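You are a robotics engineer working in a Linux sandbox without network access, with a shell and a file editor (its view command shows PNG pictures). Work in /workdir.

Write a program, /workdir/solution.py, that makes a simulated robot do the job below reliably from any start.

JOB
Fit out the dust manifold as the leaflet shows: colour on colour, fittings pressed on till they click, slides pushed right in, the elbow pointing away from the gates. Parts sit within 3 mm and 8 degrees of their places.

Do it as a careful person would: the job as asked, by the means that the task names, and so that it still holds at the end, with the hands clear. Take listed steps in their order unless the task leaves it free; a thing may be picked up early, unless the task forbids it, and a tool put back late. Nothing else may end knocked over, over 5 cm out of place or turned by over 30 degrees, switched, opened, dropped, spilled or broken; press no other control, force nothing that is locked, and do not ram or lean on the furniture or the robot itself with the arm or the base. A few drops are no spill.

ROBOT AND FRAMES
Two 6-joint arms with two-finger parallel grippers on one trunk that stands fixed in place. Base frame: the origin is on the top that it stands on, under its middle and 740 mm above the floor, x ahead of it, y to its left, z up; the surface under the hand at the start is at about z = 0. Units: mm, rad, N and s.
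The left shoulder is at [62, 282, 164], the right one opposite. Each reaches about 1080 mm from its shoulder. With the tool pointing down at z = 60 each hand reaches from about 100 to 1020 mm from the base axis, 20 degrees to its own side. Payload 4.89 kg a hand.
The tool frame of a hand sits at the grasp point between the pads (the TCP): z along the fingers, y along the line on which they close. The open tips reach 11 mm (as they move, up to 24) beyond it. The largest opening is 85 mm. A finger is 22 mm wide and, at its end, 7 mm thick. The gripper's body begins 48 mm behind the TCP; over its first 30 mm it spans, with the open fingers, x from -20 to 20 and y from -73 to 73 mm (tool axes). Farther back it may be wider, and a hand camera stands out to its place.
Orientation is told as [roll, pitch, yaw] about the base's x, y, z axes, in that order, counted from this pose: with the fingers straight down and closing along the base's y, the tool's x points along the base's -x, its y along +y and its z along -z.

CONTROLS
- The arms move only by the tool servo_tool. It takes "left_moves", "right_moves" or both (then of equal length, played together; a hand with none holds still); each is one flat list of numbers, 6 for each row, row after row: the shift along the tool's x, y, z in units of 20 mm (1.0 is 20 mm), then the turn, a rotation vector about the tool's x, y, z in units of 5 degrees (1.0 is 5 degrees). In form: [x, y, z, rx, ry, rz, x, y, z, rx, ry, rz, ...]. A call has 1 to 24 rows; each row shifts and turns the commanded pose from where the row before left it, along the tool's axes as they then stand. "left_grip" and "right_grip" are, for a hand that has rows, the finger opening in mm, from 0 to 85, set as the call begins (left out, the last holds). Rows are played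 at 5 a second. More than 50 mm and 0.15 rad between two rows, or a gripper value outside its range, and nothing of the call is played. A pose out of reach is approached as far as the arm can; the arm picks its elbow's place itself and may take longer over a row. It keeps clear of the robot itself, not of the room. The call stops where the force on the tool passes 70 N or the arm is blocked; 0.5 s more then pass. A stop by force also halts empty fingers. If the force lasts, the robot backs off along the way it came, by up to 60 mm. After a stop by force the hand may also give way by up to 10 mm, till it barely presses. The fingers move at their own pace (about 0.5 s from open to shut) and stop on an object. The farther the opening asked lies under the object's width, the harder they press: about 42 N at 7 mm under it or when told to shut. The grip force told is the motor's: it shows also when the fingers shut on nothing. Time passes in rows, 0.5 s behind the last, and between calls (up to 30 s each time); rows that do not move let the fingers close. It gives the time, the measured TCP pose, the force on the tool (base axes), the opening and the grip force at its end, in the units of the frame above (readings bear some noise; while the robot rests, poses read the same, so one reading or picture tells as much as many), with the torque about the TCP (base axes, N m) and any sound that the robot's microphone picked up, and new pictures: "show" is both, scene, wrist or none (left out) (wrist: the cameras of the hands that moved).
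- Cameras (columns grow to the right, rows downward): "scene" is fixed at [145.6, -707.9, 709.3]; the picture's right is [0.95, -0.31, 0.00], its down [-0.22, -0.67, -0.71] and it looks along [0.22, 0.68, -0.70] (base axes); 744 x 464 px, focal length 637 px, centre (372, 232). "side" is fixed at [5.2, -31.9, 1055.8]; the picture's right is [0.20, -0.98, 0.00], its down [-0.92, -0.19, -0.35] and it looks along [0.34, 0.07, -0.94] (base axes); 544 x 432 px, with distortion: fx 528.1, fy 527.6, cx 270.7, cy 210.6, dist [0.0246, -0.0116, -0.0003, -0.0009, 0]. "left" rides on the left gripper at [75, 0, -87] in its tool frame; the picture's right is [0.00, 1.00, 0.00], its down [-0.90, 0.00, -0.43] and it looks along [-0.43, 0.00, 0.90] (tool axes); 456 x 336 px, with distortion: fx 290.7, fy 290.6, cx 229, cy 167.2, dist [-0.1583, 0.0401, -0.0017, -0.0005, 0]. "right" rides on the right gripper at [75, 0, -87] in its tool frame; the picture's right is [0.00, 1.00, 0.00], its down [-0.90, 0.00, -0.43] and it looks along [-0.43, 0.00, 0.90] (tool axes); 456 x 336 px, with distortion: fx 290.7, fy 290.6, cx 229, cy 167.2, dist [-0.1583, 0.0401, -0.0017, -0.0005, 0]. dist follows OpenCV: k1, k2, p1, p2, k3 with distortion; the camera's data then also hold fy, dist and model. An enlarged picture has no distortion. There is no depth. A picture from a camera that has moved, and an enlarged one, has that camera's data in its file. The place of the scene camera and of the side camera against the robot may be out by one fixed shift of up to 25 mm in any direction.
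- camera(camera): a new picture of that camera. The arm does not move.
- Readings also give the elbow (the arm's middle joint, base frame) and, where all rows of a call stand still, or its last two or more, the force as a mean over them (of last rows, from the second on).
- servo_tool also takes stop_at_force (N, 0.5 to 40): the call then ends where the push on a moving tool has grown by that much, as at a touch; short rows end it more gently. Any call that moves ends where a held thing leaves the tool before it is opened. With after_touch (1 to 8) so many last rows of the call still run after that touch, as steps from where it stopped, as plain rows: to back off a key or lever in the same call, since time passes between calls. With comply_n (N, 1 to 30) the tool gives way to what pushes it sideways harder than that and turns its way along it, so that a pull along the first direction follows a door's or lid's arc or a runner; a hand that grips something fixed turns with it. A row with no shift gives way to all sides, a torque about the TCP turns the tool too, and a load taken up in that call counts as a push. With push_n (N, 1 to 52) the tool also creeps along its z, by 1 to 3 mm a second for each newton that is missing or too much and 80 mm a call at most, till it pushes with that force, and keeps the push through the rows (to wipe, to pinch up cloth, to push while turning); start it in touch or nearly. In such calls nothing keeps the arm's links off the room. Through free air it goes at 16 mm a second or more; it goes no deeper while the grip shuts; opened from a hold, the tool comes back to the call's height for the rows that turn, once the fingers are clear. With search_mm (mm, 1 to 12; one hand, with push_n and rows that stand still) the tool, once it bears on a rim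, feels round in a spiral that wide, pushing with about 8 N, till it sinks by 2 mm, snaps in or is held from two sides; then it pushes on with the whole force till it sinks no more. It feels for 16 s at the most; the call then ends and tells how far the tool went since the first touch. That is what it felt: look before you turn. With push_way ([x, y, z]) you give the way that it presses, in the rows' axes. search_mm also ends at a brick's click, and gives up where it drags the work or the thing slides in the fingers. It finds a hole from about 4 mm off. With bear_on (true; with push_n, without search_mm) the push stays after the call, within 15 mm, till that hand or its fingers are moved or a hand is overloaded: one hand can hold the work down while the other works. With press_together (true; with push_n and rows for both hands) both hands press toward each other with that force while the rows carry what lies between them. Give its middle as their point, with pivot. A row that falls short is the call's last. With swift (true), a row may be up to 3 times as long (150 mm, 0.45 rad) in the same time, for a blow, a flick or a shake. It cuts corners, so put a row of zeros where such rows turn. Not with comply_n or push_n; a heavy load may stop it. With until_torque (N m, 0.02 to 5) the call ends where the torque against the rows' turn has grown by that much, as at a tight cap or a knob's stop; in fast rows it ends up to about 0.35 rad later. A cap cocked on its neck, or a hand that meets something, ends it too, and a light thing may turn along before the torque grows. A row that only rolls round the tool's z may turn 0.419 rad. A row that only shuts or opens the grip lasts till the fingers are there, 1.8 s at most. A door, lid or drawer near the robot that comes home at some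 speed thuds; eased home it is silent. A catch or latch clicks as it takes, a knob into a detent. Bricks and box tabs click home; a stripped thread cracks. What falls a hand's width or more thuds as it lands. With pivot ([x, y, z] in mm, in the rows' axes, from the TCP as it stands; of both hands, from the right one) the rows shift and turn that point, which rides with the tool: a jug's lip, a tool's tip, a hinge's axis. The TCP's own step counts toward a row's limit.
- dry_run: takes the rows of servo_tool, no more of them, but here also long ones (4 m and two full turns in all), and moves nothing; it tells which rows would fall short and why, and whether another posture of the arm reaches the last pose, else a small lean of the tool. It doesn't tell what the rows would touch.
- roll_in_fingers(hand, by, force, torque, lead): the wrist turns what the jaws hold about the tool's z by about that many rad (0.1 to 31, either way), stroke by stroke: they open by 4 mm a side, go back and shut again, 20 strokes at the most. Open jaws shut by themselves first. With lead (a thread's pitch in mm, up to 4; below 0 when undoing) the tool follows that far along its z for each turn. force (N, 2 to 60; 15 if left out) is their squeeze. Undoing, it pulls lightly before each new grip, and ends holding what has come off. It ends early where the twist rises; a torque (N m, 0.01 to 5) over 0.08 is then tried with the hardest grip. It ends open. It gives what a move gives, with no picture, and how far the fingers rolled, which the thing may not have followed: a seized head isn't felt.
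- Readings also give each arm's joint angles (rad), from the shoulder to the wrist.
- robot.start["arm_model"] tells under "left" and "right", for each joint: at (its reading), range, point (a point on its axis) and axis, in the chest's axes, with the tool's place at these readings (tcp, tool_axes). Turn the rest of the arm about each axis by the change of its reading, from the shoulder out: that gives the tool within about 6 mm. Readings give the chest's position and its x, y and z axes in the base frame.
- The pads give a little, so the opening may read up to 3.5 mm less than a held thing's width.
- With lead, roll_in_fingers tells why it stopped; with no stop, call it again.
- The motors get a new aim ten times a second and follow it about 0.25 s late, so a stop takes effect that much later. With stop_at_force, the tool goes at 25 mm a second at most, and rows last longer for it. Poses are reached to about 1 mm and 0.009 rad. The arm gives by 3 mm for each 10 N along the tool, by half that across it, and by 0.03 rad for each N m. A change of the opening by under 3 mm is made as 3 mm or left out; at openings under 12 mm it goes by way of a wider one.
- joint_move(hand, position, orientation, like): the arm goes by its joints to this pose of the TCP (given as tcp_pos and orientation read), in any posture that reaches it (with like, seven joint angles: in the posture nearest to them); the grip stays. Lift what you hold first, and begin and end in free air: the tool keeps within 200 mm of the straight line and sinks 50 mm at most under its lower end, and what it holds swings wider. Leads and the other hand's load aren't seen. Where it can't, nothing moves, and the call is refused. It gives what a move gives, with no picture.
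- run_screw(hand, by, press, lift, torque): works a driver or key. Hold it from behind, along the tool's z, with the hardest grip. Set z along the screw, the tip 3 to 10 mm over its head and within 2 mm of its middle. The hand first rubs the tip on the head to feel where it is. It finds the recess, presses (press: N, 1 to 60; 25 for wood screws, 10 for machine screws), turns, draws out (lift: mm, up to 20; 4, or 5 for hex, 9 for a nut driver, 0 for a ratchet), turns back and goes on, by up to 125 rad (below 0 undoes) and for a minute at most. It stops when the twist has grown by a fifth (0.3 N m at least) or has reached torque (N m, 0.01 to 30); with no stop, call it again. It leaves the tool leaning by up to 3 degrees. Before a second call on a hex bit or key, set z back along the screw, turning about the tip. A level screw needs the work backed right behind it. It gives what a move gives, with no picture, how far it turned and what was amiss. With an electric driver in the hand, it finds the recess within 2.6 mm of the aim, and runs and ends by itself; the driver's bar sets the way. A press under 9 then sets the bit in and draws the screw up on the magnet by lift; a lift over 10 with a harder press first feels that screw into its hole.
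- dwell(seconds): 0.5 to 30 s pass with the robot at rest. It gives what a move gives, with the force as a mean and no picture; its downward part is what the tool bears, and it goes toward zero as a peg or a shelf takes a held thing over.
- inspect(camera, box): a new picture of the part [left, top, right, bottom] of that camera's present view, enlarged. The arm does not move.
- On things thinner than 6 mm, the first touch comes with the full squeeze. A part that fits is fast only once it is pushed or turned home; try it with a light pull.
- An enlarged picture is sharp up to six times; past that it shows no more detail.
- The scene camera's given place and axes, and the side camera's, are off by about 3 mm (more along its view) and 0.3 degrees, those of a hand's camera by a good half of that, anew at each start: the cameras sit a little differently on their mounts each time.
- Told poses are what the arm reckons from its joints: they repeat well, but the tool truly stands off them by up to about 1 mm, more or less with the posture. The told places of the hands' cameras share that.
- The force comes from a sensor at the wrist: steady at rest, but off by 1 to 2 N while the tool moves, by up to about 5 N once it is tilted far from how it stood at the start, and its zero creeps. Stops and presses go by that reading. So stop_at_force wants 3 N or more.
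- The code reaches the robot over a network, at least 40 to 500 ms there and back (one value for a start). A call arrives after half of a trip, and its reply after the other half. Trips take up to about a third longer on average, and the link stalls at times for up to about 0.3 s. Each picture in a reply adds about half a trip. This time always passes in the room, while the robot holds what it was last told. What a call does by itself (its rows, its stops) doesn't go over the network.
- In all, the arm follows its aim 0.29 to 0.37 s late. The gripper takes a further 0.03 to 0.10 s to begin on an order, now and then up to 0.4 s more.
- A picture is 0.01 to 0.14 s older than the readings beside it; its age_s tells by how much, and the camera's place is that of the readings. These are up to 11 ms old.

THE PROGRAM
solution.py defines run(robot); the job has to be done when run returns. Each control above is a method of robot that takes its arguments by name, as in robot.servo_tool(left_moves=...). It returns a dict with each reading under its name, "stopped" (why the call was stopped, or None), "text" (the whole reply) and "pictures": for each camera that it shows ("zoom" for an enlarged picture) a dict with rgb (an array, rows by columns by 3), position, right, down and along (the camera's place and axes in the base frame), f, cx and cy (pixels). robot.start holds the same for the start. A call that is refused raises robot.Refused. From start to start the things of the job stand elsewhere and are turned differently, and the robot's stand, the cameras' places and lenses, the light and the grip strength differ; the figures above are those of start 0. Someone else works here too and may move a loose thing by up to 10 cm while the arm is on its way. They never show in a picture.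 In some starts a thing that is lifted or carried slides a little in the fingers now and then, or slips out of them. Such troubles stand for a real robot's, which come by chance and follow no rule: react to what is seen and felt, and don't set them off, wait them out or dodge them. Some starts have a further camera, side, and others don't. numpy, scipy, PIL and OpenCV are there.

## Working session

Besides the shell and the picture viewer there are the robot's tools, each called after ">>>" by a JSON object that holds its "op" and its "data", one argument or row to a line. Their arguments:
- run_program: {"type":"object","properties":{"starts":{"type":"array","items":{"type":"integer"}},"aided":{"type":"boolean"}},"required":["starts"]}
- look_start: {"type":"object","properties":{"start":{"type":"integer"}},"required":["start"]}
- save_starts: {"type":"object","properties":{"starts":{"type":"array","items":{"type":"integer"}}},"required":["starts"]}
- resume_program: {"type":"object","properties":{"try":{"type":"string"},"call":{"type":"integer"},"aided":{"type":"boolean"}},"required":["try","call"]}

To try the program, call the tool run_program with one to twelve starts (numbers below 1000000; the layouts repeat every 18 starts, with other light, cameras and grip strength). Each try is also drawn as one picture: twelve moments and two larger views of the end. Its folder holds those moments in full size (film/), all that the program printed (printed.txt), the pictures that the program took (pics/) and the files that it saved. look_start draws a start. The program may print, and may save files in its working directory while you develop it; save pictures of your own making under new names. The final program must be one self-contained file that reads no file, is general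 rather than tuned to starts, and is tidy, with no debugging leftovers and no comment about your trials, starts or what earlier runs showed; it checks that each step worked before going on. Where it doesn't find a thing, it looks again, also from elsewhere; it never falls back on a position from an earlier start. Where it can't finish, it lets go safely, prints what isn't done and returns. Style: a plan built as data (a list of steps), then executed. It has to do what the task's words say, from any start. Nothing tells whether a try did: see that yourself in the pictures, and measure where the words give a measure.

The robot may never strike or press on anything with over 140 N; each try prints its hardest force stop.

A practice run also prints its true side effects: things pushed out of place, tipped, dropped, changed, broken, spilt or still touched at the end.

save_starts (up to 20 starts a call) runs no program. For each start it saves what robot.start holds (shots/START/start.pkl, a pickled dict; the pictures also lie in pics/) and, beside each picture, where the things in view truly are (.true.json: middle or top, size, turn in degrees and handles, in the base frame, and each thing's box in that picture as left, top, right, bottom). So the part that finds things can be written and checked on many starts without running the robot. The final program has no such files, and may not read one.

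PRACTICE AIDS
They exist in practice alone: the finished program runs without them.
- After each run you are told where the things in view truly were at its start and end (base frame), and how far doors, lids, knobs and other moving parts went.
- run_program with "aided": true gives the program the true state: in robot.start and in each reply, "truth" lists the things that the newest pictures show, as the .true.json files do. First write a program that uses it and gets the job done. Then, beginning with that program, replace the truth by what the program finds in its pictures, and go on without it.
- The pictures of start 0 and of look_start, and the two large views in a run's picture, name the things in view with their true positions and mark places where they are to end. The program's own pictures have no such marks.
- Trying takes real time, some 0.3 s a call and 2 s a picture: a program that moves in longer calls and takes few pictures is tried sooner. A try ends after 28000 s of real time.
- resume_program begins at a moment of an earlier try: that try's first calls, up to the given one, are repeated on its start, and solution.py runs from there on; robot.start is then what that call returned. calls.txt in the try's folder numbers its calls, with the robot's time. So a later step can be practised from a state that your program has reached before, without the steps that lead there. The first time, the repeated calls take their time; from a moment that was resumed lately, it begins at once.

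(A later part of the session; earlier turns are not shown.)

View /workdir/tmp/a.png

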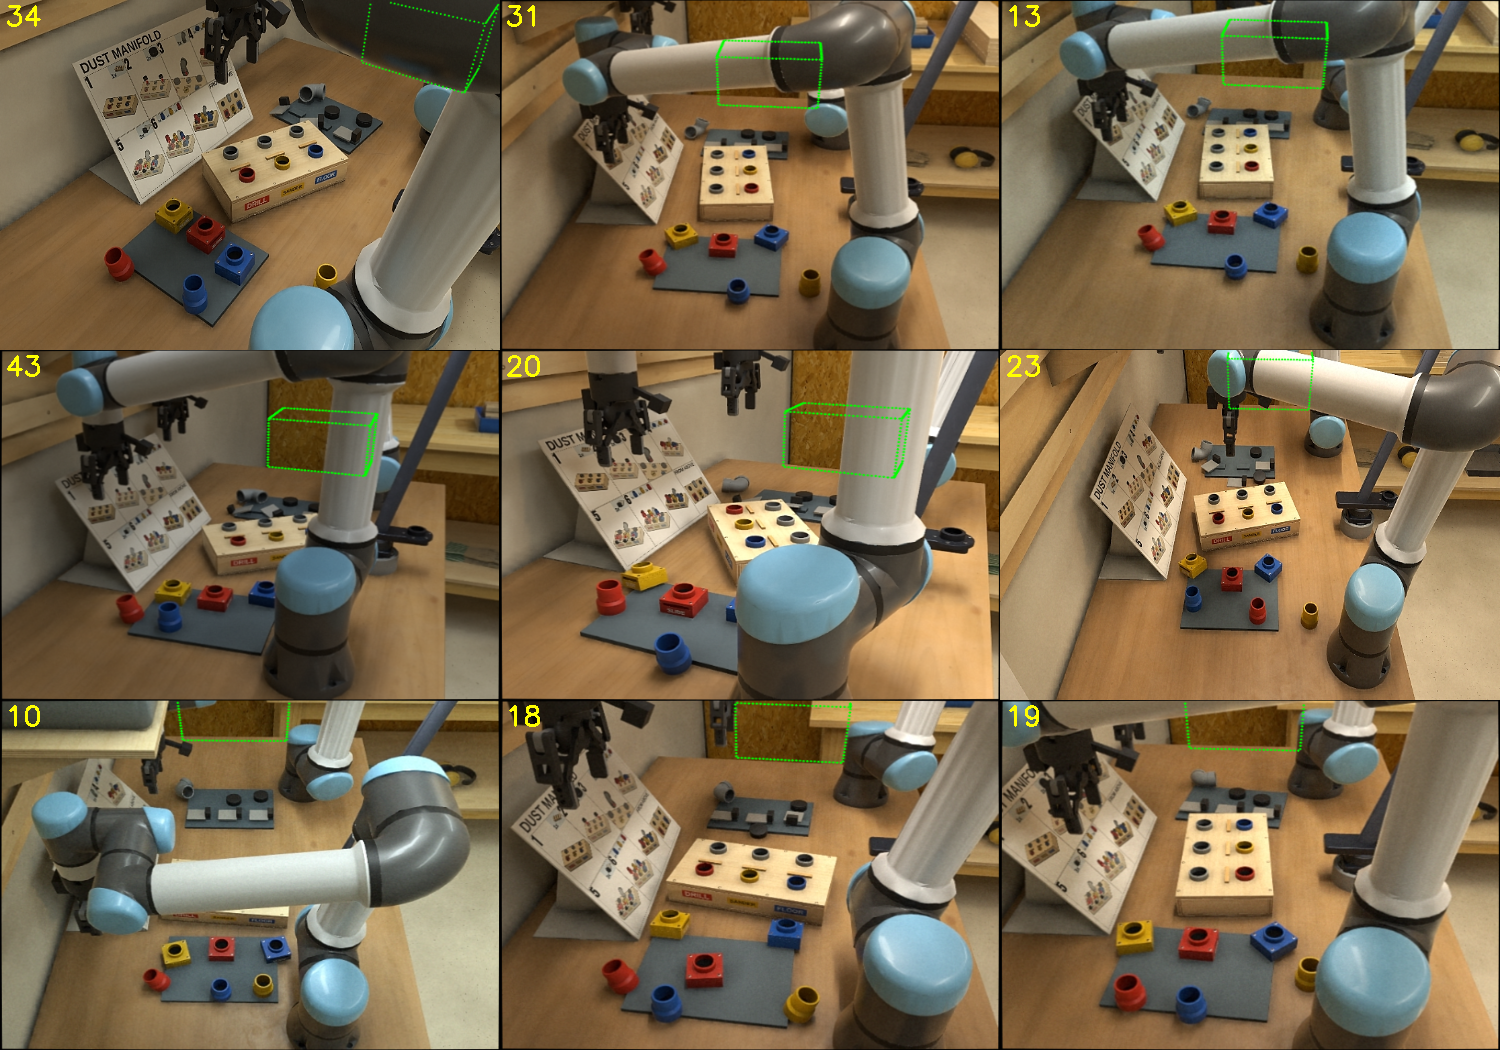

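```bash
cd /workdir && ls && wc -l src/*
```

```text
dev
pics
runs
shots
solution.py
src
start0
tmp
   15 src/00_head.py
  220 src/10_geometry.py
  204 src/20_parts.py
  170 src/30_picture.py
  159 src/40_search.py
   91 src/50_arm.py
  186 src/60_world.py
  197 src/70_hand.py
  180 src/75_find.py
  159 src/80_fetch.py
  216 src/85_fit.py
  117 src/90_job.py
 1914 total
```

```bash
cd /workdir && cat src/00_head* src/10_* src/20_*
```

```text
"""Fit out the dust manifold: caps, elbow, gates, slides and cuffs, in the leaflet's order.

The hand cameras find each thing by its colour, then by fitting its shape to the edges in an
enlarged picture. Ball models of both arms choose the hand, the grip and the way through the air.
A held part and its place are measured from one camera pose, so the camera's errors cancel.
Each step is checked by sound, feel and sight, and is tried again if it did not work.
"""
import itertools
from dataclasses import dataclass, field, replace

import cv2
import numpy as np
from scipy.sparse.csgraph import dijkstra
from scipy.spatial.distance import cdist
from scipy.spatial.transform import Rotation


# ======================================================================================
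# Geometry. A pose is a 4 x 4 matrix; lengths are in mm, named angles in degrees.
# ======================================================================================

X, Y, Z = np.eye(3)
HERE = np.eye(4)
TOOL_DOWN = np.diag([-1.0, 1.0, -1.0, 1.0])


def unit(v):
    v = np.asarray(v, float)
    return v / np.maximum(np.linalg.norm(v, axis=-1, keepdims=True), 1e-9)


def pose(rotation=None, at=(0, 0, 0)):
    T = np.eye(4)
    if rotation is not None:
        T[:3, :3] = rotation
    T[:3, 3] = at
    return T


def shift(*by):
    return pose(at=np.ravel(by))


def twist(rotvec):
    return cv2.Rodrigues(np.asarray(rotvec, float))[0]


def rotvec_of(R):
    return Rotation.from_matrix(R[:3, :3]).as_rotvec()


def turn(axis, degrees):
    return pose(twist(unit(axis) * np.radians(degrees)))


def inverse(T):
    return pose(T[:3, :3].T, -T[:3, :3].T @ T[:3, 3])


def apply(T, points):
    return np.asarray(points, float) @ T[:3, :3].T + T[:3, 3]


def angle_between(a, b):
    return np.degrees(np.arccos(np.clip(unit(a) @ unit(b), -1, 1)))


def tilt_of(T):
    return angle_between(T[:3, 2], Z)


def swing(a, b):
    """The smallest turn that takes direction a to direction b."""
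    axis = np.cross(a, b)
    if np.linalg.norm(axis) < 1e-9:
        axis = np.cross(a, X if abs(unit(a)[0]) < 0.9 else Y)
    return turn(axis, angle_between(a, b))


def about(point, T):
    """The turn T, made about a point in place of the origin."""
    return shift(point) @ T @ shift(-np.asarray(point, float))


def between(A, B, share):
    R = A[:3, :3] @ twist(share * rotvec_of(A[:3, :3].T @ B[:3, :3]))
    return pose(R, A[:3, 3] + share * (B[:3, 3] - A[:3, 3]))


def apart(A, B):
    """Distance (mm) and angle (degrees) between two poses."""
    return (np.linalg.norm(A[:3, 3] - B[:3, 3]),
            np.degrees(np.linalg.norm(rotvec_of(A[:3, :3].T @ B[:3, :3]))))


def heading(v):
    return np.degrees(np.arctan2(v[1], v[0]))


def directions(count):
    """Unit vectors spread evenly over the sphere."""
    k = np.arange(count) + 0.5
    z, a = 1 - 2 * k / count, k * np.pi * (3 - np.sqrt(5))
    r = np.sqrt(1 - z * z)
    return np.stack([r * np.cos(a), r * np.sin(a), z], 1)


def spread(points, count):
    """Indices of so many points that lie far from each other."""
    chosen, gaps = [], np.linalg.norm(points - points.mean(0), axis=1)
    for _ in range(count):
        chosen.append(np.argmax(gaps))
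        gaps = np.minimum(gaps if len(chosen) > 1 else np.inf, np.linalg.norm(points - points[chosen[-1]], axis=1))
    return chosen


def corner_distance(*excess):
    """Signed distance to a solid, from how far a point lies beyond each pair of its faces."""
    outside = np.sqrt(sum(np.maximum(e, 0) ** 2 for e in excess))
    return outside + np.minimum(np.maximum.reduce(excess), 0)


def box_distance(points, low, high, fillet=0.0):
    low, high = np.asarray(low, np.float32), np.asarray(high, np.float32)
    excess = np.abs(points - (low + high) / 2) - ((high - low) / 2 - fillet)
    return corner_distance(excess[..., 0], excess[..., 1], excess[..., 2]) - fillet


def rod_distance(points, a, b, radius):
    a, along = np.asarray(a, float), np.asarray(b, float) - a
    share = np.clip(np.sum((points - a) * along, -1) / np.sum(along * along, -1), 0, 1)
    return np.linalg.norm(points - a - share[..., None] * along, axis=-1) - radius


class Shape:
    """A rigid thing: solids give its distance field, edge samples give its look in a picture.

    An edge sample is a point, a tangent and a radius. With a radius it stands for a piece of
    a round surface, whose outline lies that far to the side of the point, wherever one looks from.
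    """

    def __init__(self, spacing=2.0):
        self.spacing = spacing
        self.solids, self.hollows = [], []
        self.edges = np.zeros((0, 7))

    def add_edges(self, points, tangents, radius=0.0):
        for r in (radius, -radius) if radius else (0,):
            rows = np.column_stack([points, unit(tangents), np.full(len(points), r)])
            self.edges = np.vstack([self.edges, rows])

    def line(self, a, b, radius=0.0):
        a, b = np.asarray(a, float), np.asarray(b, float)
        count = max(1, round(np.linalg.norm(b - a) / self.spacing))
        points = a + (np.arange(count)[:, None] + 0.5) / count * (b - a)
        self.add_edges(points, np.tile(b - a, (count, 1)), radius)

    def loop(self, corners):
        for a, b in zip(corners, corners[1:] + corners[:1]):
            self.line(a, b)

    def ring(self, radius, z, frame=HERE, thickness=0.0, arc=360):
        count = max(6, round(np.radians(arc) * (radius + thickness) / self.spacing))
        a = (np.arange(count) + 0.5) / count * np.radians(arc)
        points = np.stack([radius * np.cos(a), radius * np.sin(a), np.full(count, z)], 1)
        tangents = np.stack([-np.sin(a), np.cos(a), 0 * a], 1)
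        self.add_edges(apply(frame, points), tangents @ frame[:3, :3].T, thickness)

    def box(self, low, high, fillet=0.0, edges=True):
        self.solids.append(lambda p: box_distance(p, low, high, fillet))
        ends = np.array([low, high], float) + [[fillet], [-fillet]]
        for axis, i, j in itertools.product(range(3), range(2), range(2)) if edges else ():
            a, b = ends.copy()
            for other, end in (((axis + 1) % 3, i), ((axis + 2) % 3, j)):
                a[other] = b[other] = ends[end, other]
            self.line(a, b, fillet)

    def lathe(self, profile, frame=HERE, hollow=False, plain=()):
        """A round solid or bore along z, from (radius, z) pairs; plain pairs show no edge."""
        back = inverse(frame).astype(np.float32)
        radii, heights = np.array(profile, float).T
        middle, half = (heights[-1] + heights[0]) / 2, (heights[-1] - heights[0]) / 2 + 0.3 * hollow
        rising = heights + 1e-3 * np.arange(len(heights))

        def distance(p):
            p = p @ back[:3, :3].T + back[:3, 3]
            return corner_distance(np.hypot(p[..., 0], p[..., 1]) - np.interp(p[..., 2], rising, radii),
                                   np.abs(p[..., 2] - middle) - half)

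        (self.hollows if hollow else self.solids).append(distance)
        for k, (radius, z) in enumerate(profile):
            if k not in plain:
                self.ring(radius, z, frame)
            if k and not hollow and radius == radii[k - 1]:
                self.line(*apply(frame, [heights[k - 1] * Z, z * Z]), radius)

    def bend(self, radius, thickness, frame):
        """A quarter of a ring of round section, from the frame's x axis to its y axis."""
        back = inverse(frame).astype(np.float32)

        def distance(p):
            p = p @ back[:3, :3].T + back[:3, 3]
            tube = np.hypot(np.hypot(p[..., 0], p[..., 1]) - radius, p[..., 2]) - thickness
            return corner_distance(tube, -p[..., 0] - 1, -p[..., 1] - 1)

        self.solids.append(distance)
        self.ring(radius, 0, frame, thickness, arc=90)

    def distance(self, points, filled=False):
        """Signed distance to the surface; filled leaves the bores out."""
        points = np.asarray(points, np.float32)
        d = np.minimum.reduce([solid(points) for solid in self.solids])
        for hollow in () if filled else self.hollows:
            d = np.maximum(d, -hollow(points))
        return d

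    def edge_points(self, eye):
        """Where the edge samples lie when seen from eye (in the shape's frame)."""
        centres, tangents, radii = np.split(self.edges, [3, 6], axis=1)
        sight = eye - centres
        sight -= tangents * np.sum(sight * tangents, 1, keepdims=True)
        lean = np.clip(np.abs(radii) / np.linalg.norm(sight, axis=1, keepdims=True), 0, 1)
        return (centres + radii * np.sqrt(1 - lean ** 2) * unit(np.cross(tangents, sight))
                + np.abs(radii) * lean * unit(sight))

    def shows(self, points, eye):
        """Which points are not hidden from eye by the shape itself."""
        steps = np.array([0.4, 1, 2, 3.5, 5.5, 8, 11, 15, 19, 24, 29, 35, 42, 50, 60, 72])
        lines = points[:, None] + unit(eye - points)[:, None] * steps[:, None]
        return self.distance(lines).min(1) > -0.1

    def surface(self, count=80):
        """So many points that are spread over the edges and round surfaces."""
        points = np.vstack([self.edge_points(1000 * view) for view in directions(12)])
        return points[spread(points, count)]


# ======================================================================================
# The parts. Each frame has its origin under the part's middle and z up, as it is fitted;
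# y points from the manifold's front (the gates' slots) to its back (the elbow's outlet).
# ======================================================================================

BASE_TOP = 62
COLOURS = ("red", "yellow", "blue")
SPIGOT_X = (-90, 0, 90)
FRONT_ROW, BACK_ROW = -36, 48
OUTLET = shift(0, 0, 47) @ turn(X, -90)
ELBOW_SWAP = about((0, 24.4, 22.6), turn(Z - Y, 180))   # puts the socket where the outlet was
LEAFLET_FACE = turn(X, 60)


def add_spigot(shape, *at):
    shape.lathe([(18, 0), (18, 10.6), (16.8, 12)], shift(at), plain=(2,))
    shape.lathe([(15, 0.4), (15, 12)], shift(at), hollow=True)


def base_shape():
    shape = Shape(3.0)
    shape.box((-149.7, -84.8, 0), (149.7, 84.8, BASE_TOP))
    for x in SPIGOT_X:
        add_spigot(shape, x, FRONT_ROW, BASE_TOP)
        add_spigot(shape, x, BACK_ROW, BASE_TOP)
        shape.box((x - 24.2, -6.8, BASE_TOP), (x + 24.2, 0.2, BASE_TOP + 5.6))
    return shape


def gate_shape():
    shape = Shape()
    shape.box((-27.9, -27.9, 0), (27.9, 27.9, 26.6))
    add_spigot(shape, 0, 0, 27)
    shape.lathe([(18.4, 0), (18.4, 14)], hollow=True, plain=(1,))
    for x, y in itertools.product((-22.85, 22.85), repeat=2):
        shape.ring(2.4, 27.7, shift(x, y, 0))
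    return shape


def cap_shape():
    shape = Shape()
    shape.lathe([(21.9, 0), (21.9, 16.5), (21.4, 17.4), (20, 18)], plain=(1, 3))
    shape.lathe([(18.4, 0), (18.4, 14)], hollow=True, plain=(1,))
    return shape


def cuff_shape():
    shape = Shape()
    barbs = [corner for z in (26, 32, 38, 44) for corner in ((19, z), (17.5, z + 6))]
    shape.lathe([(22, 0), (22, 19.4), (17, 24)] + barbs, plain=(2, 4, 6, 8))
    shape.lathe([(18.4, 0), (18.4, 19), (15, 23), (15, 50)], hollow=True, plain=(1, 2))
    return shape


def elbow_shape():
    shape = Shape()
    shape.lathe([(21.9, 0), (21.9, 19.1)])
    shape.lathe([(19.45, 19.1), (19.45, 22.6)], plain=(1,))
    shape.bend(24.4, 19.45, pose(np.array([-Y, Z, -X]).T, (0, 24.4, 22.6)))
    shape.lathe([(19.45, 24.4), (19.45, 32.2)], OUTLET, plain=(0,))
    shape.lathe([(21.9, 32.2), (21.9, 43.6)], OUTLET)
    shape.lathe([(18.2, 0), (18.2, 14)], hollow=True, plain=(1,))
    shape.lathe([(17.4, 30), (17.4, 43.6)], OUTLET, hollow=True, plain=(0,))
    return shape


def slide_shape():
    shape = Shape()
    shape.box((-13.9, -13.9, 0), (13.9, 1.6, 24), fillet=2.3)
    shape.box((-21.6, 0, 0), (21.6, 51.4, 3.8))
    shape.line((-20.2, 53.3, 2), (20.2, 53.3, 2))   # the bevelled tip
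    shape.line((-13, 1.7, 3.9), (13, 1.7, 3.9))     # where blade and handle meet
    return shape


def leaflet_shape():
    """The sheet's outline, with its origin at the middle of its foot, and an ample wedge for its stand."""
    shape = Shape(8.0)
    shape.loop(list(apply(LEAFLET_FACE, [(-210, 0, 0), (210, 0, 0), (210, 306, 0), (-210, 306, 0)])))
    shape.solids.append(lambda p: np.maximum(box_distance(p, (-214, -4, -50), (214, 195, 269)),
                                             p @ LEAFLET_FACE[:3, 2] - 4))
    return shape


def tip_depth(gap):
    """How far the finger tips reach beyond the TCP at an opening."""
    return float(np.interp(gap, [0, 26, 44, 60, 72, 85], [24.8, 24.3, 22.5, 19.5, 16, 11]))


def gripper_balls(gap):
    """The gripper as rows of x, y, z, radius in the tool frame, the fingers first."""
    tip, half = tip_depth(gap), gap / 2
    pads, links = [], []
    for s in (-1, 1):
        pads += [(x, s * (half + 3.3), tip - 3.3, 3.3) for x in (-7.7, 0, 7.7)]
        pads += [(x, s * (half + 6.5), tip - back, 6.5) for x in (-4.5, 4.5) for back in (12, 20, 28, 36)]
        for x, t in itertools.product((-1, 1), np.linspace(0, 1, 4)):
            links.append((x * (8 + 5 * t), s * ((half + 7) * (1 - t) + 13 * t), (tip - 45) * (1 - t) - 82 * t, 6.5))
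            links.append((x * 8, s * ((half + 25) * (1 - t) + 63 * t), tip - 53 - 46 * t, 8))
    body = [(0, y, -69, 20) for y in (-20, 0, 20)] + [(0, 0, z, 39) for z in (-105, -135)]
    camera_and_plug = [(83, 0, -100, 21), (55, 0, -113, 12), (-44, 0, -96, 17), (-44, 0, -112, 17)]
    return np.array(pads + links + body + camera_and_plug, float)


@dataclass(eq=False)
class Grip:
    pose: np.ndarray   # of the tool, in the part's frame
    width: float
    pitch: float       # 0 from above, 90 from the side, 180 from below
    play: float = 13   # how much wider than the part the fingers open

    @property
    def opening(self):
        return self.width + self.play


def grips(frame, width, spins, pitches, reach):
    """Grips across the frame's origin. From above, the tips' corners get no deeper than reach."""
    found = []
    for spin_by, pitch in itertools.product(spins, pitches):
        a = np.radians(pitch)
        depth = (reach - 11 * abs(np.sin(a))) / np.cos(a) if abs(pitch) < 50 else 7
        T = frame @ turn(Z, spin_by) @ turn(Y, pitch) @ TOOL_DOWN @ shift(0, 0, depth - tip_depth(width))
        found.append(Grip(T, width, tilt_of(T @ TOOL_DOWN)))
    return found


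def presses(point, gap, spins, way=-Z):
    """Finger poses in which the tips' foremost edge, as they push along way, touches a point."""
    found = []
    for spin_by, pitch in itertools.product(spins, FROM_ABOVE):
        R = turn(Z, spin_by) @ turn(Y, pitch) @ TOOL_DOWN
        if way @ R[:3, 2] > -0.01:
            edge = 11 * np.sign(np.round(way @ R[:3, 0], 2))
            found.append(Grip(shift(point) @ R @ shift(-edge, 0, -tip_depth(gap)), gap, abs(pitch)))
    return found


class Kind:
    """What things of one kind share.

    One looks the same at symmetry turns about its z axis, and is looked for at the given spins.
    It goes into its place along way, over the last depth mm.
    """

    def __init__(self, shape, symmetry, spins, all_grips=(), all_presses=(), way=-Z, depth=12):
        self.shape, self.spins, self.round = shape, spins, symmetry > 4
        self.turns = np.array([turn(Z, 360 * k / symmetry) for k in range(symmetry)])
        self.points = shape.surface()
        self.middle = (self.points.min(0) + self.points.max(0)) / 2
        self.radius = np.linalg.norm(self.points - self.middle, axis=1).max()
        self.grips = [grip for grip in all_grips if self.closes_freely(grip)]
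        self.presses, self.way, self.depth = all_presses, way, depth
        self.templates = {}

    def closes_freely(self, grip):
        balls = gripper_balls(grip.width + 4)
        return np.min(self.shape.distance(apply(grip.pose, balls[:, :3]), filled=True) - balls[:, 3]) > 1

    def aligned(self, T, like):
        """Of the poses that look the same as T, the one that is turned least against another."""
        poses = T @ self.turns
        return poses[np.argmax(np.sum(poses[:, :3, :3] * like[:3, :3], (1, 2)))]

    def difference(self, A, B):
        """How far, on average, the points of the thing lie apart in two poses."""
        return np.linalg.norm(apply(A, self.points) - apply(self.aligned(B, A), self.points), axis=1).mean()

    def far_apart(self, A, B):
        return np.linalg.norm(apply(A - B, self.middle)) > 30

    def template(self, view):
        """Points and tangents, side by side, of the outline as seen from VIEWS[view]."""
        if view not in self.templates:
            eye = self.middle + 350 * VIEWS[view]
            points, tangents = self.shape.edge_points(eye), self.shape.edges[:, 3:6]
            across = np.cross(tangents, VIEWS[view])
            shown = np.flatnonzero(self.shape.shows(points, eye) & (np.linalg.norm(across, axis=1) > 0.3))
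            flat = np.hstack([np.cross(points, VIEWS[view]), 6 * np.abs(unit(across))])
            self.templates[view] = np.hstack([points, tangents])[shown[spread(flat[shown], 56)]]
        return self.templates[view]


VIEWS = directions(300)
ALL_ROUND, SQUARE = range(0, 360, 15), range(0, 360, 90)
FROM_ABOVE, FROM_ELSEWHERE = (0, 15, -15, 30, -30), (70, -70, 90, -90, 110, -110, 150, -150, 180)
PITCHES = FROM_ABOVE + FROM_ELSEWHERE

BASE = Kind(base_shape(), 1, range(0, 360, 3))
LEAFLET = Kind(leaflet_shape(), 1, np.arange(-100, -79, 1.5))
CAP = Kind(cap_shape(), 72, (0,), grips(shift(0, 0, 9), 44, ALL_ROUND, PITCHES, 4.5), presses(18 * Z, 0, ALL_ROUND))
CUFF = Kind(cuff_shape(), 72, (0,), grips(shift(0, 0, 10), 44, ALL_ROUND, PITCHES, 5), presses(50 * Z, 26, ALL_ROUND))
GATE = Kind(gate_shape(), 4, range(0, 90, 9), grips(shift(0, 0, 15), 56, SQUARE, PITCHES, 7),
            presses(39 * Z, 26, ALL_ROUND))
SLIDE = Kind(slide_shape(), 1, range(0, 360, 9),
             grips(shift(0, -11.5, 13), 28, (90, 270), PITCHES, 8)
             + grips(shift(0, 36, 2), 43, (90, 270), FROM_ELSEWHERE, 7),
             presses((0, -13.9, 9), 0, (90, 270), Y), way=Y, depth=50)
ELBOW = Kind(elbow_shape(), 1, ALL_ROUND,
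             grips(shift(0, 0, 9), 44, ALL_ROUND, PITCHES, 3)
             + grips(OUTLET @ shift(0, 0, 37), 44, ALL_ROUND, (0, 70, -70, 90, -90, 110, -110), 8),
             presses((0, 3, 63), 0, ALL_ROUND))
```

```bash
cd /workdir && cat src/50_* src/60_* 
```

```text
# ======================================================================================
# The robot's body: kinematics, and balls that stand for its links
# ======================================================================================

def spin(axis, angles):
    """Rotation matrices about one of the three axes, one for each angle (rad)."""
    i, j = (axis + 1) % 3, (axis + 2) % 3
    R = np.tile(np.eye(3), (len(angles), 1, 1))
    R[:, i, i] = R[:, j, j] = np.cos(angles)
    R[:, j, i] = np.sin(angles)
    R[:, i, j] = -R[:, j, i]
    return R


class Arm:
    """One arm. The right one is the left one's mirror image, so both are worked out as a left one."""

    # base, shoulder, upper arm, elbow, forearm, and the three links of the wrist
    RADII = np.array([66, 62, 52, 58, 42, 44, 44, 42])
    BALLS = (3, 4, 9, 4, 10, 5, 4, 4)

    def __init__(self, model, chest):
        kept = [0, 1, 3, 4, 5, 6]
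        points, axes = np.array(model["point"])[kept] + chest, np.array(model["axis"])[kept]
        self.mirror = np.array([1, np.sign(points[0, 1]), 1])
        self.origin = points[0] * self.mirror
        self.upper, self.fore = (np.linalg.norm(np.cross(points[k + 1] - points[k], axes[1])) for k in (1, 2))
        self.offset = abs((points[4] - points[0]) @ axes[1])
        self.wrist = abs((points[5] - points[4]) @ axes[4])
        self.tool = abs((np.array(model["tcp"]) + chest - points[4]) @ axes[5])
        self.low, self.high = np.array(model["range"])[kept].T + [[0.11], [-0.11]]
        self.low[2], self.low[4], self.high[4] = 0.4, 0.35, np.pi - 0.35   # off the singular postures

    def chain(self, Q):
        """Tool poses (n, 4, 4) and the ends of the links' axes (n, 8, 2, 3) for joint angles (n, 6)."""
        Q = np.atleast_2d(Q)
        pan = spin(2, -Q[:, 0])
        side = -pan[:, :, 1]
        upper, fore = ((pan @ spin(1, a))[:, :, 2] for a in (Q[:, 1], Q[:, 1] + Q[:, 2]))
        bent = pan @ spin(1, Q[:, 1] + Q[:, 2] - Q[:, 3])
        R = bent @ spin(0, Q[:, 4] - np.pi / 2) @ spin(2, Q[:, 5]) @ TOOL_DOWN[:3, :3]
        shoulder = np.tile(self.origin, (len(Q), 1))
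        elbow = shoulder + self.upper * upper
        first = elbow + self.fore * fore
        second = first + self.offset * side
        third = second + self.wrist * bent[:, :, 0]
        links = np.array([(shoulder * [1, 1, 0], shoulder + 15 * Z),
                          (shoulder + 38 * side, shoulder + 158 * side),
                          (shoulder + 138 * side, elbow + 138 * side),
                          (elbow + 20 * side, elbow + 150 * side),
                          (elbow + 7 * side, first + 7 * side),
                          (first - 13 * side, second),
                          (second - 12 * bent[:, :, 0], third + 10 * bent[:, :, 0]),
                          (third - 20 * R[:, :, 2], third + 80 * R[:, :, 2])])
        T = np.tile(HERE, (len(Q), 1, 1))
        T[:, :3, :3] = R * np.outer(self.mirror, self.mirror)
        T[:, :3, 3] = (third + self.tool * R[:, :, 2]) * self.mirror
        return T, links.transpose(2, 0, 1, 3) * self.mirror

    def solve(self, T):
        """Joint angles (n, 6) for tool poses; rows of nan where the arm does not get there."""
        T = np.reshape(T, (-1, 4, 4))
        R = T[:, :3, :3] * np.outer(self.mirror, self.mirror)
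        w = T[:, :3, 3] * self.mirror - self.tool * R[:, :, 2] - self.origin
        radius = np.hypot(w[:, 0], w[:, 1])
        pan = np.arctan2(w[:, 1], w[:, 0]) + np.arcsin(np.minimum(self.offset / radius, 1))
        N = spin(2, -pan) @ R @ TOOL_DOWN[:3, :3]
        bent, lean = np.arctan2(N[:, 0, 2], N[:, 2, 2]), -np.arcsin(np.clip(N[:, 1, 2], -1, 1))
        rest = spin(0, -lean) @ spin(1, -bent) @ N
        out = w[:, 0] * np.cos(pan) + w[:, 1] * np.sin(pan) - self.wrist * np.cos(bent)
        up = w[:, 2] + self.wrist * np.sin(bent)
        cosine = (out ** 2 + up ** 2 - self.upper ** 2 - self.fore ** 2) / (2 * self.upper * self.fore)
        elbow = np.arccos(np.clip(cosine, -1, 1))
        lift = np.arctan2(out, up) - np.arctan2(self.fore * np.sin(elbow), self.upper + self.fore * np.cos(elbow))
        Q = np.stack([-pan, lift, elbow, lift + elbow - bent, lean + np.pi / 2,
                      np.arctan2(rest[:, 1, 0], rest[:, 0, 0])], 1)
        Q[np.any((Q < self.low) | (Q > self.high), 1) | (radius < self.offset + 25)] = np.nan
        return Q

    def link_balls(self, links):
        """Centres (n, k, 3) and radii (k) of balls along the links, and the link that each is on."""
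        link = np.repeat(np.arange(8), self.BALLS)
        share = np.concatenate([np.linspace(0, 1, n) for n in self.BALLS])[:, None]
        return links[:, link, 0] * (1 - share) + links[:, link, 1] * share, self.RADII[link], link


def placed(T, balls):
    """Centres (n, k, 3) of balls given in a frame, for n poses of that frame."""
    return balls[:, :3] @ T[:, :3, :3].transpose(0, 2, 1) + T[:, None, :3, 3]


# ======================================================================================
# What is known of the room, and ways through it
# ======================================================================================

class Trouble(Exception):
    """Something did not go as planned; another try may help."""


class Stuck(Exception):
    """The job cannot be finished."""


@dataclass(eq=False)
class Thing:
    name: str
    kind: Kind
    colour: str
    tumbled: bool = False         # whether it may lie any way up
    pose: np.ndarray = None       # None while its place is not known
    last_pose: np.ndarray = None  # where it was when it went missing
    front_known: bool = False     # of a gate: whether its pose tells on which side the slot is
    host: "Thing" = None          # what it is fitted to
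    seat: np.ndarray = None       # its pose in the host's frame
    proud: bool = False           # whether it is in its place, but not yet right home

    @property
    def middle(self):
        return apply(self.pose, self.kind.middle)

    def distance(self, points):
        return self.kind.shape.distance(apply(inverse(self.pose), points), filled=True)


def furniture_distance(points):
    """Distance to the workplace's bounds: the wall, the shelf, its brackets, the robot's middle post."""
    brackets = np.maximum(box_distance(points, (405, -325, 480), (900, 235, 900)),
                          (points - (405, 0, 598)) @ unit([-0.44, 0, -1]))
    return np.minimum.reduce([630 - points[..., 0], brackets,
                              box_distance(points, (348, -345, 600), (900, 265, 900)),
                              rod_distance(points, (0, 0, 0), (0, 0, 60), 50),
                              box_distance(points, (-100, -27, 92), (75, 27, 111), fillet=6),
                              rod_distance(points, (0, 0, 130), (-140, 0, 800), 20)])


def unseen_leaflet_distance(points):
    """Distance to all the room that the leaflet may take up, as long as it has not been found."""
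    return np.maximum(box_distance(points, (420, -360, -50), (900, 320, 265)),
                      (points - 420 * X) @ unit([-np.sqrt(3), 0, 1]))


JOINT_LEVERS = np.array([600, 500, 400, 330, 330, 330])   # mm of way that a radian counts for
ARM_MARGINS = np.array([22, 22, 48, 38] + [22] * 5)       # what each link keeps from the other arm
FREE_AIR = 15                                             # clearance for fast moves


class World:
    def __init__(self, robot, things):
        self.robot, self.things = robot, {thing.name: thing for thing in things}
        self.left, self.right = self.hands = [Hand(self, side) for side in ("left", "right")]
        self.left.other, self.right.other = self.right, self.left
        self.random = np.random.default_rng(0)
        self.base, self.spigot_colours = self.things["base"], None
        self.heard = ""          # the sounds since this was last cleared
        self.failed_grips = []   # tool poses at which the fingers got no hold

    def call(self, control, **arguments):
        try:
            reply = getattr(self.robot, control)(**arguments)
        except self.robot.Refused as refusal:
            raise Trouble(f"{control} was refused: {refusal}") from None
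        self.heard += " ".join(line for line in reply["text"].splitlines() if line.startswith("heard"))
        for hand in self.hands:
            hand.read(reply)
        return reply

    def known(self, without=()):
        return [thing for thing in self.things.values() if thing.pose is not None and thing not in without]

    def relocate(self, thing, T):
        """Note a new pose; what is fitted to the thing goes along."""
        thing.pose = T
        for part in self.things.values():
            if part.host is thing:
                self.relocate(part, None if T is None else T @ part.seat)

    def lose(self, thing):
        """Note that a thing's place is no longer known."""
        thing.last_pose, thing.tumbled = thing.pose, thing.kind is not BASE
        thing.host, thing.front_known, thing.proud = None, False, False
        self.relocate(thing, None)

    def things_distance(self, points, without=(), within=100):
        """Distance to the table and to the things on it; exact only up to within."""
        nearest = points[..., 2].copy()
        for thing in self.known(without):
            near = np.sum((points - thing.middle) ** 2, -1) < (thing.kind.radius + within) ** 2
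            if near.any():
                nearest[near] = np.minimum(nearest[near], thing.distance(points[near]))
        if self.things["leaflet"].pose is None and self.things["leaflet"] not in without:
            nearest = np.minimum(nearest, unseen_leaflet_distance(points))
        return nearest

    def clearance(self, hand, Q, gap, held=None, others=None, other_gap=None, without=()):
        """The room to spare (mm) in each posture Q, with one row for each posture of the other arm.

        held is the load's kind and its pose in the tool frame.
        """
        arm, gripper = hand.arm, gripper_balls(gap)
        T, links = arm.chain(Q)
        if held:
            gripper = np.vstack([gripper, np.pad(apply(held[1], held[0].points), ((0, 0), (0, 1)))])
        tool = placed(T, gripper)
        centres, radii, link = arm.link_balls(links)
        centres, radii = np.concatenate([centres, tool], 1), np.concatenate([radii, gripper[:, 3]])
        link = np.concatenate([link, np.full(len(gripper), 8)])
        allowance = np.where(link < 8, 12, np.where(radii > 15, 4, 0))
        moving = link > 1
        spare = [self.things_distance(centres[:, moving], (hand.load, *without)) - (radii + allowance)[moving],
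                 furniture_distance(centres[:, moving]) - radii[moving] - 10]
        for own, first, margin in ((0, 5, 32), (1, 5, 30), (2, 5, 30), (4, 8, 22), (5, 8, 0)):
            ends = links[:, own, :, None]
            spare.append(rod_distance(centres[:, link >= first], ends[:, 0], ends[:, 1], arm.RADII[own])
                         - radii[link >= first] - margin)
        alone = np.min([part.min(1) for part in spare], 0)
        rows = []
        for posture in [hand.other.joints] if others is None else others:
            T_other, links_other = hand.other.arm.chain(posture)
            spare = np.minimum.reduce([rod_distance(centres, *ends, radius) - np.maximum(ARM_MARGINS[link], margin)
                                       for ends, radius, margin in zip(links_other[0], arm.RADII, ARM_MARGINS)])
            balls = gripper_balls(other_gap or hand.other.gap)
            near = np.linalg.norm(centres - apply(T_other[0], -50 * Z), axis=-1) < 200
            apart_by = cdist(centres[near], placed(T_other, balls)[0]) - balls[:, 3]
            spare[near] = np.minimum(spare[near], apart_by.min(1) - 2)
            rows.append(np.minimum(alone, (spare - radii).min(1)))
        return np.array(rows)

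    def route(self, hand, goal):
        """Postures that lead to the goal posture, by straight lines in joint space."""
        def clearance(Q):
            return self.clearance(hand, Q, hand.gap, hand.held)[0]

        ends = np.array([hand.joints, goal])
        at_ends = clearance(ends)

        def is_clear(a, b):
            Q = np.linspace(a, b, int(np.linalg.norm((b - a) * JOINT_LEVERS) / 14) + 2)
            leaving = at_ends - 2 + 0.08 * cdist(Q * JOINT_LEVERS, ends * JOINT_LEVERS)
            return np.all(clearance(Q) >= np.minimum(leaving.min(1), FREE_AIR))

        if is_clear(*ends):
            return list(ends)
        raised = hand.arm.solve([shift(0, 0, up) @ T for T in hand.arm.chain(ends)[0] for up in (30, 70, 120, 180)])
        folded = np.linspace(*ends, 7)
        folded[:, 1:5] = hand.rests[0][1:5]
        for count in (20, 70, 70, 70):
            share, width = self.random.uniform((-0.1, 0.1), (1.1, 0.6), (600, 2)).T[..., None]
            scattered = ends[0] + share * (ends[1] - ends[0]) + width * self.random.normal(size=(600, 6))
            nodes = np.vstack([raised, folded, scattered])
            nodes = nodes[np.all((nodes > hand.arm.low) & (nodes < hand.arm.high), 1)][:8 * count]
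            path = shortest_path(np.vstack([ends, nodes[clearance(nodes) > FREE_AIR + 10][:count]]), is_clear)
            if path:
                return path
        raise Trouble(f"no free way for the {hand.side} arm")


def shortest_path(nodes, is_clear):
    """The shortest chain of postures from the first to the second whose links are all clear, or None."""
    lengths, checked = cdist(nodes * JOINT_LEVERS, nodes * JOINT_LEVERS) + 60, {}
    while len(checked) < 300:
        before = dijkstra(lengths, indices=1, return_predecessors=True)[1]
        if before[0] < 0:
            break
        path = [0]
        while path[-1] != 1:
            path.append(before[path[-1]])
        for edge in zip(path, path[1:]):
            if edge not in checked:
                checked[edge] = is_clear(*nodes[list(edge)])
            if not checked[edge]:
                lengths[edge] = lengths[edge[::-1]] = np.inf
                break
        else:
            return list(nodes[path])
    return None
```

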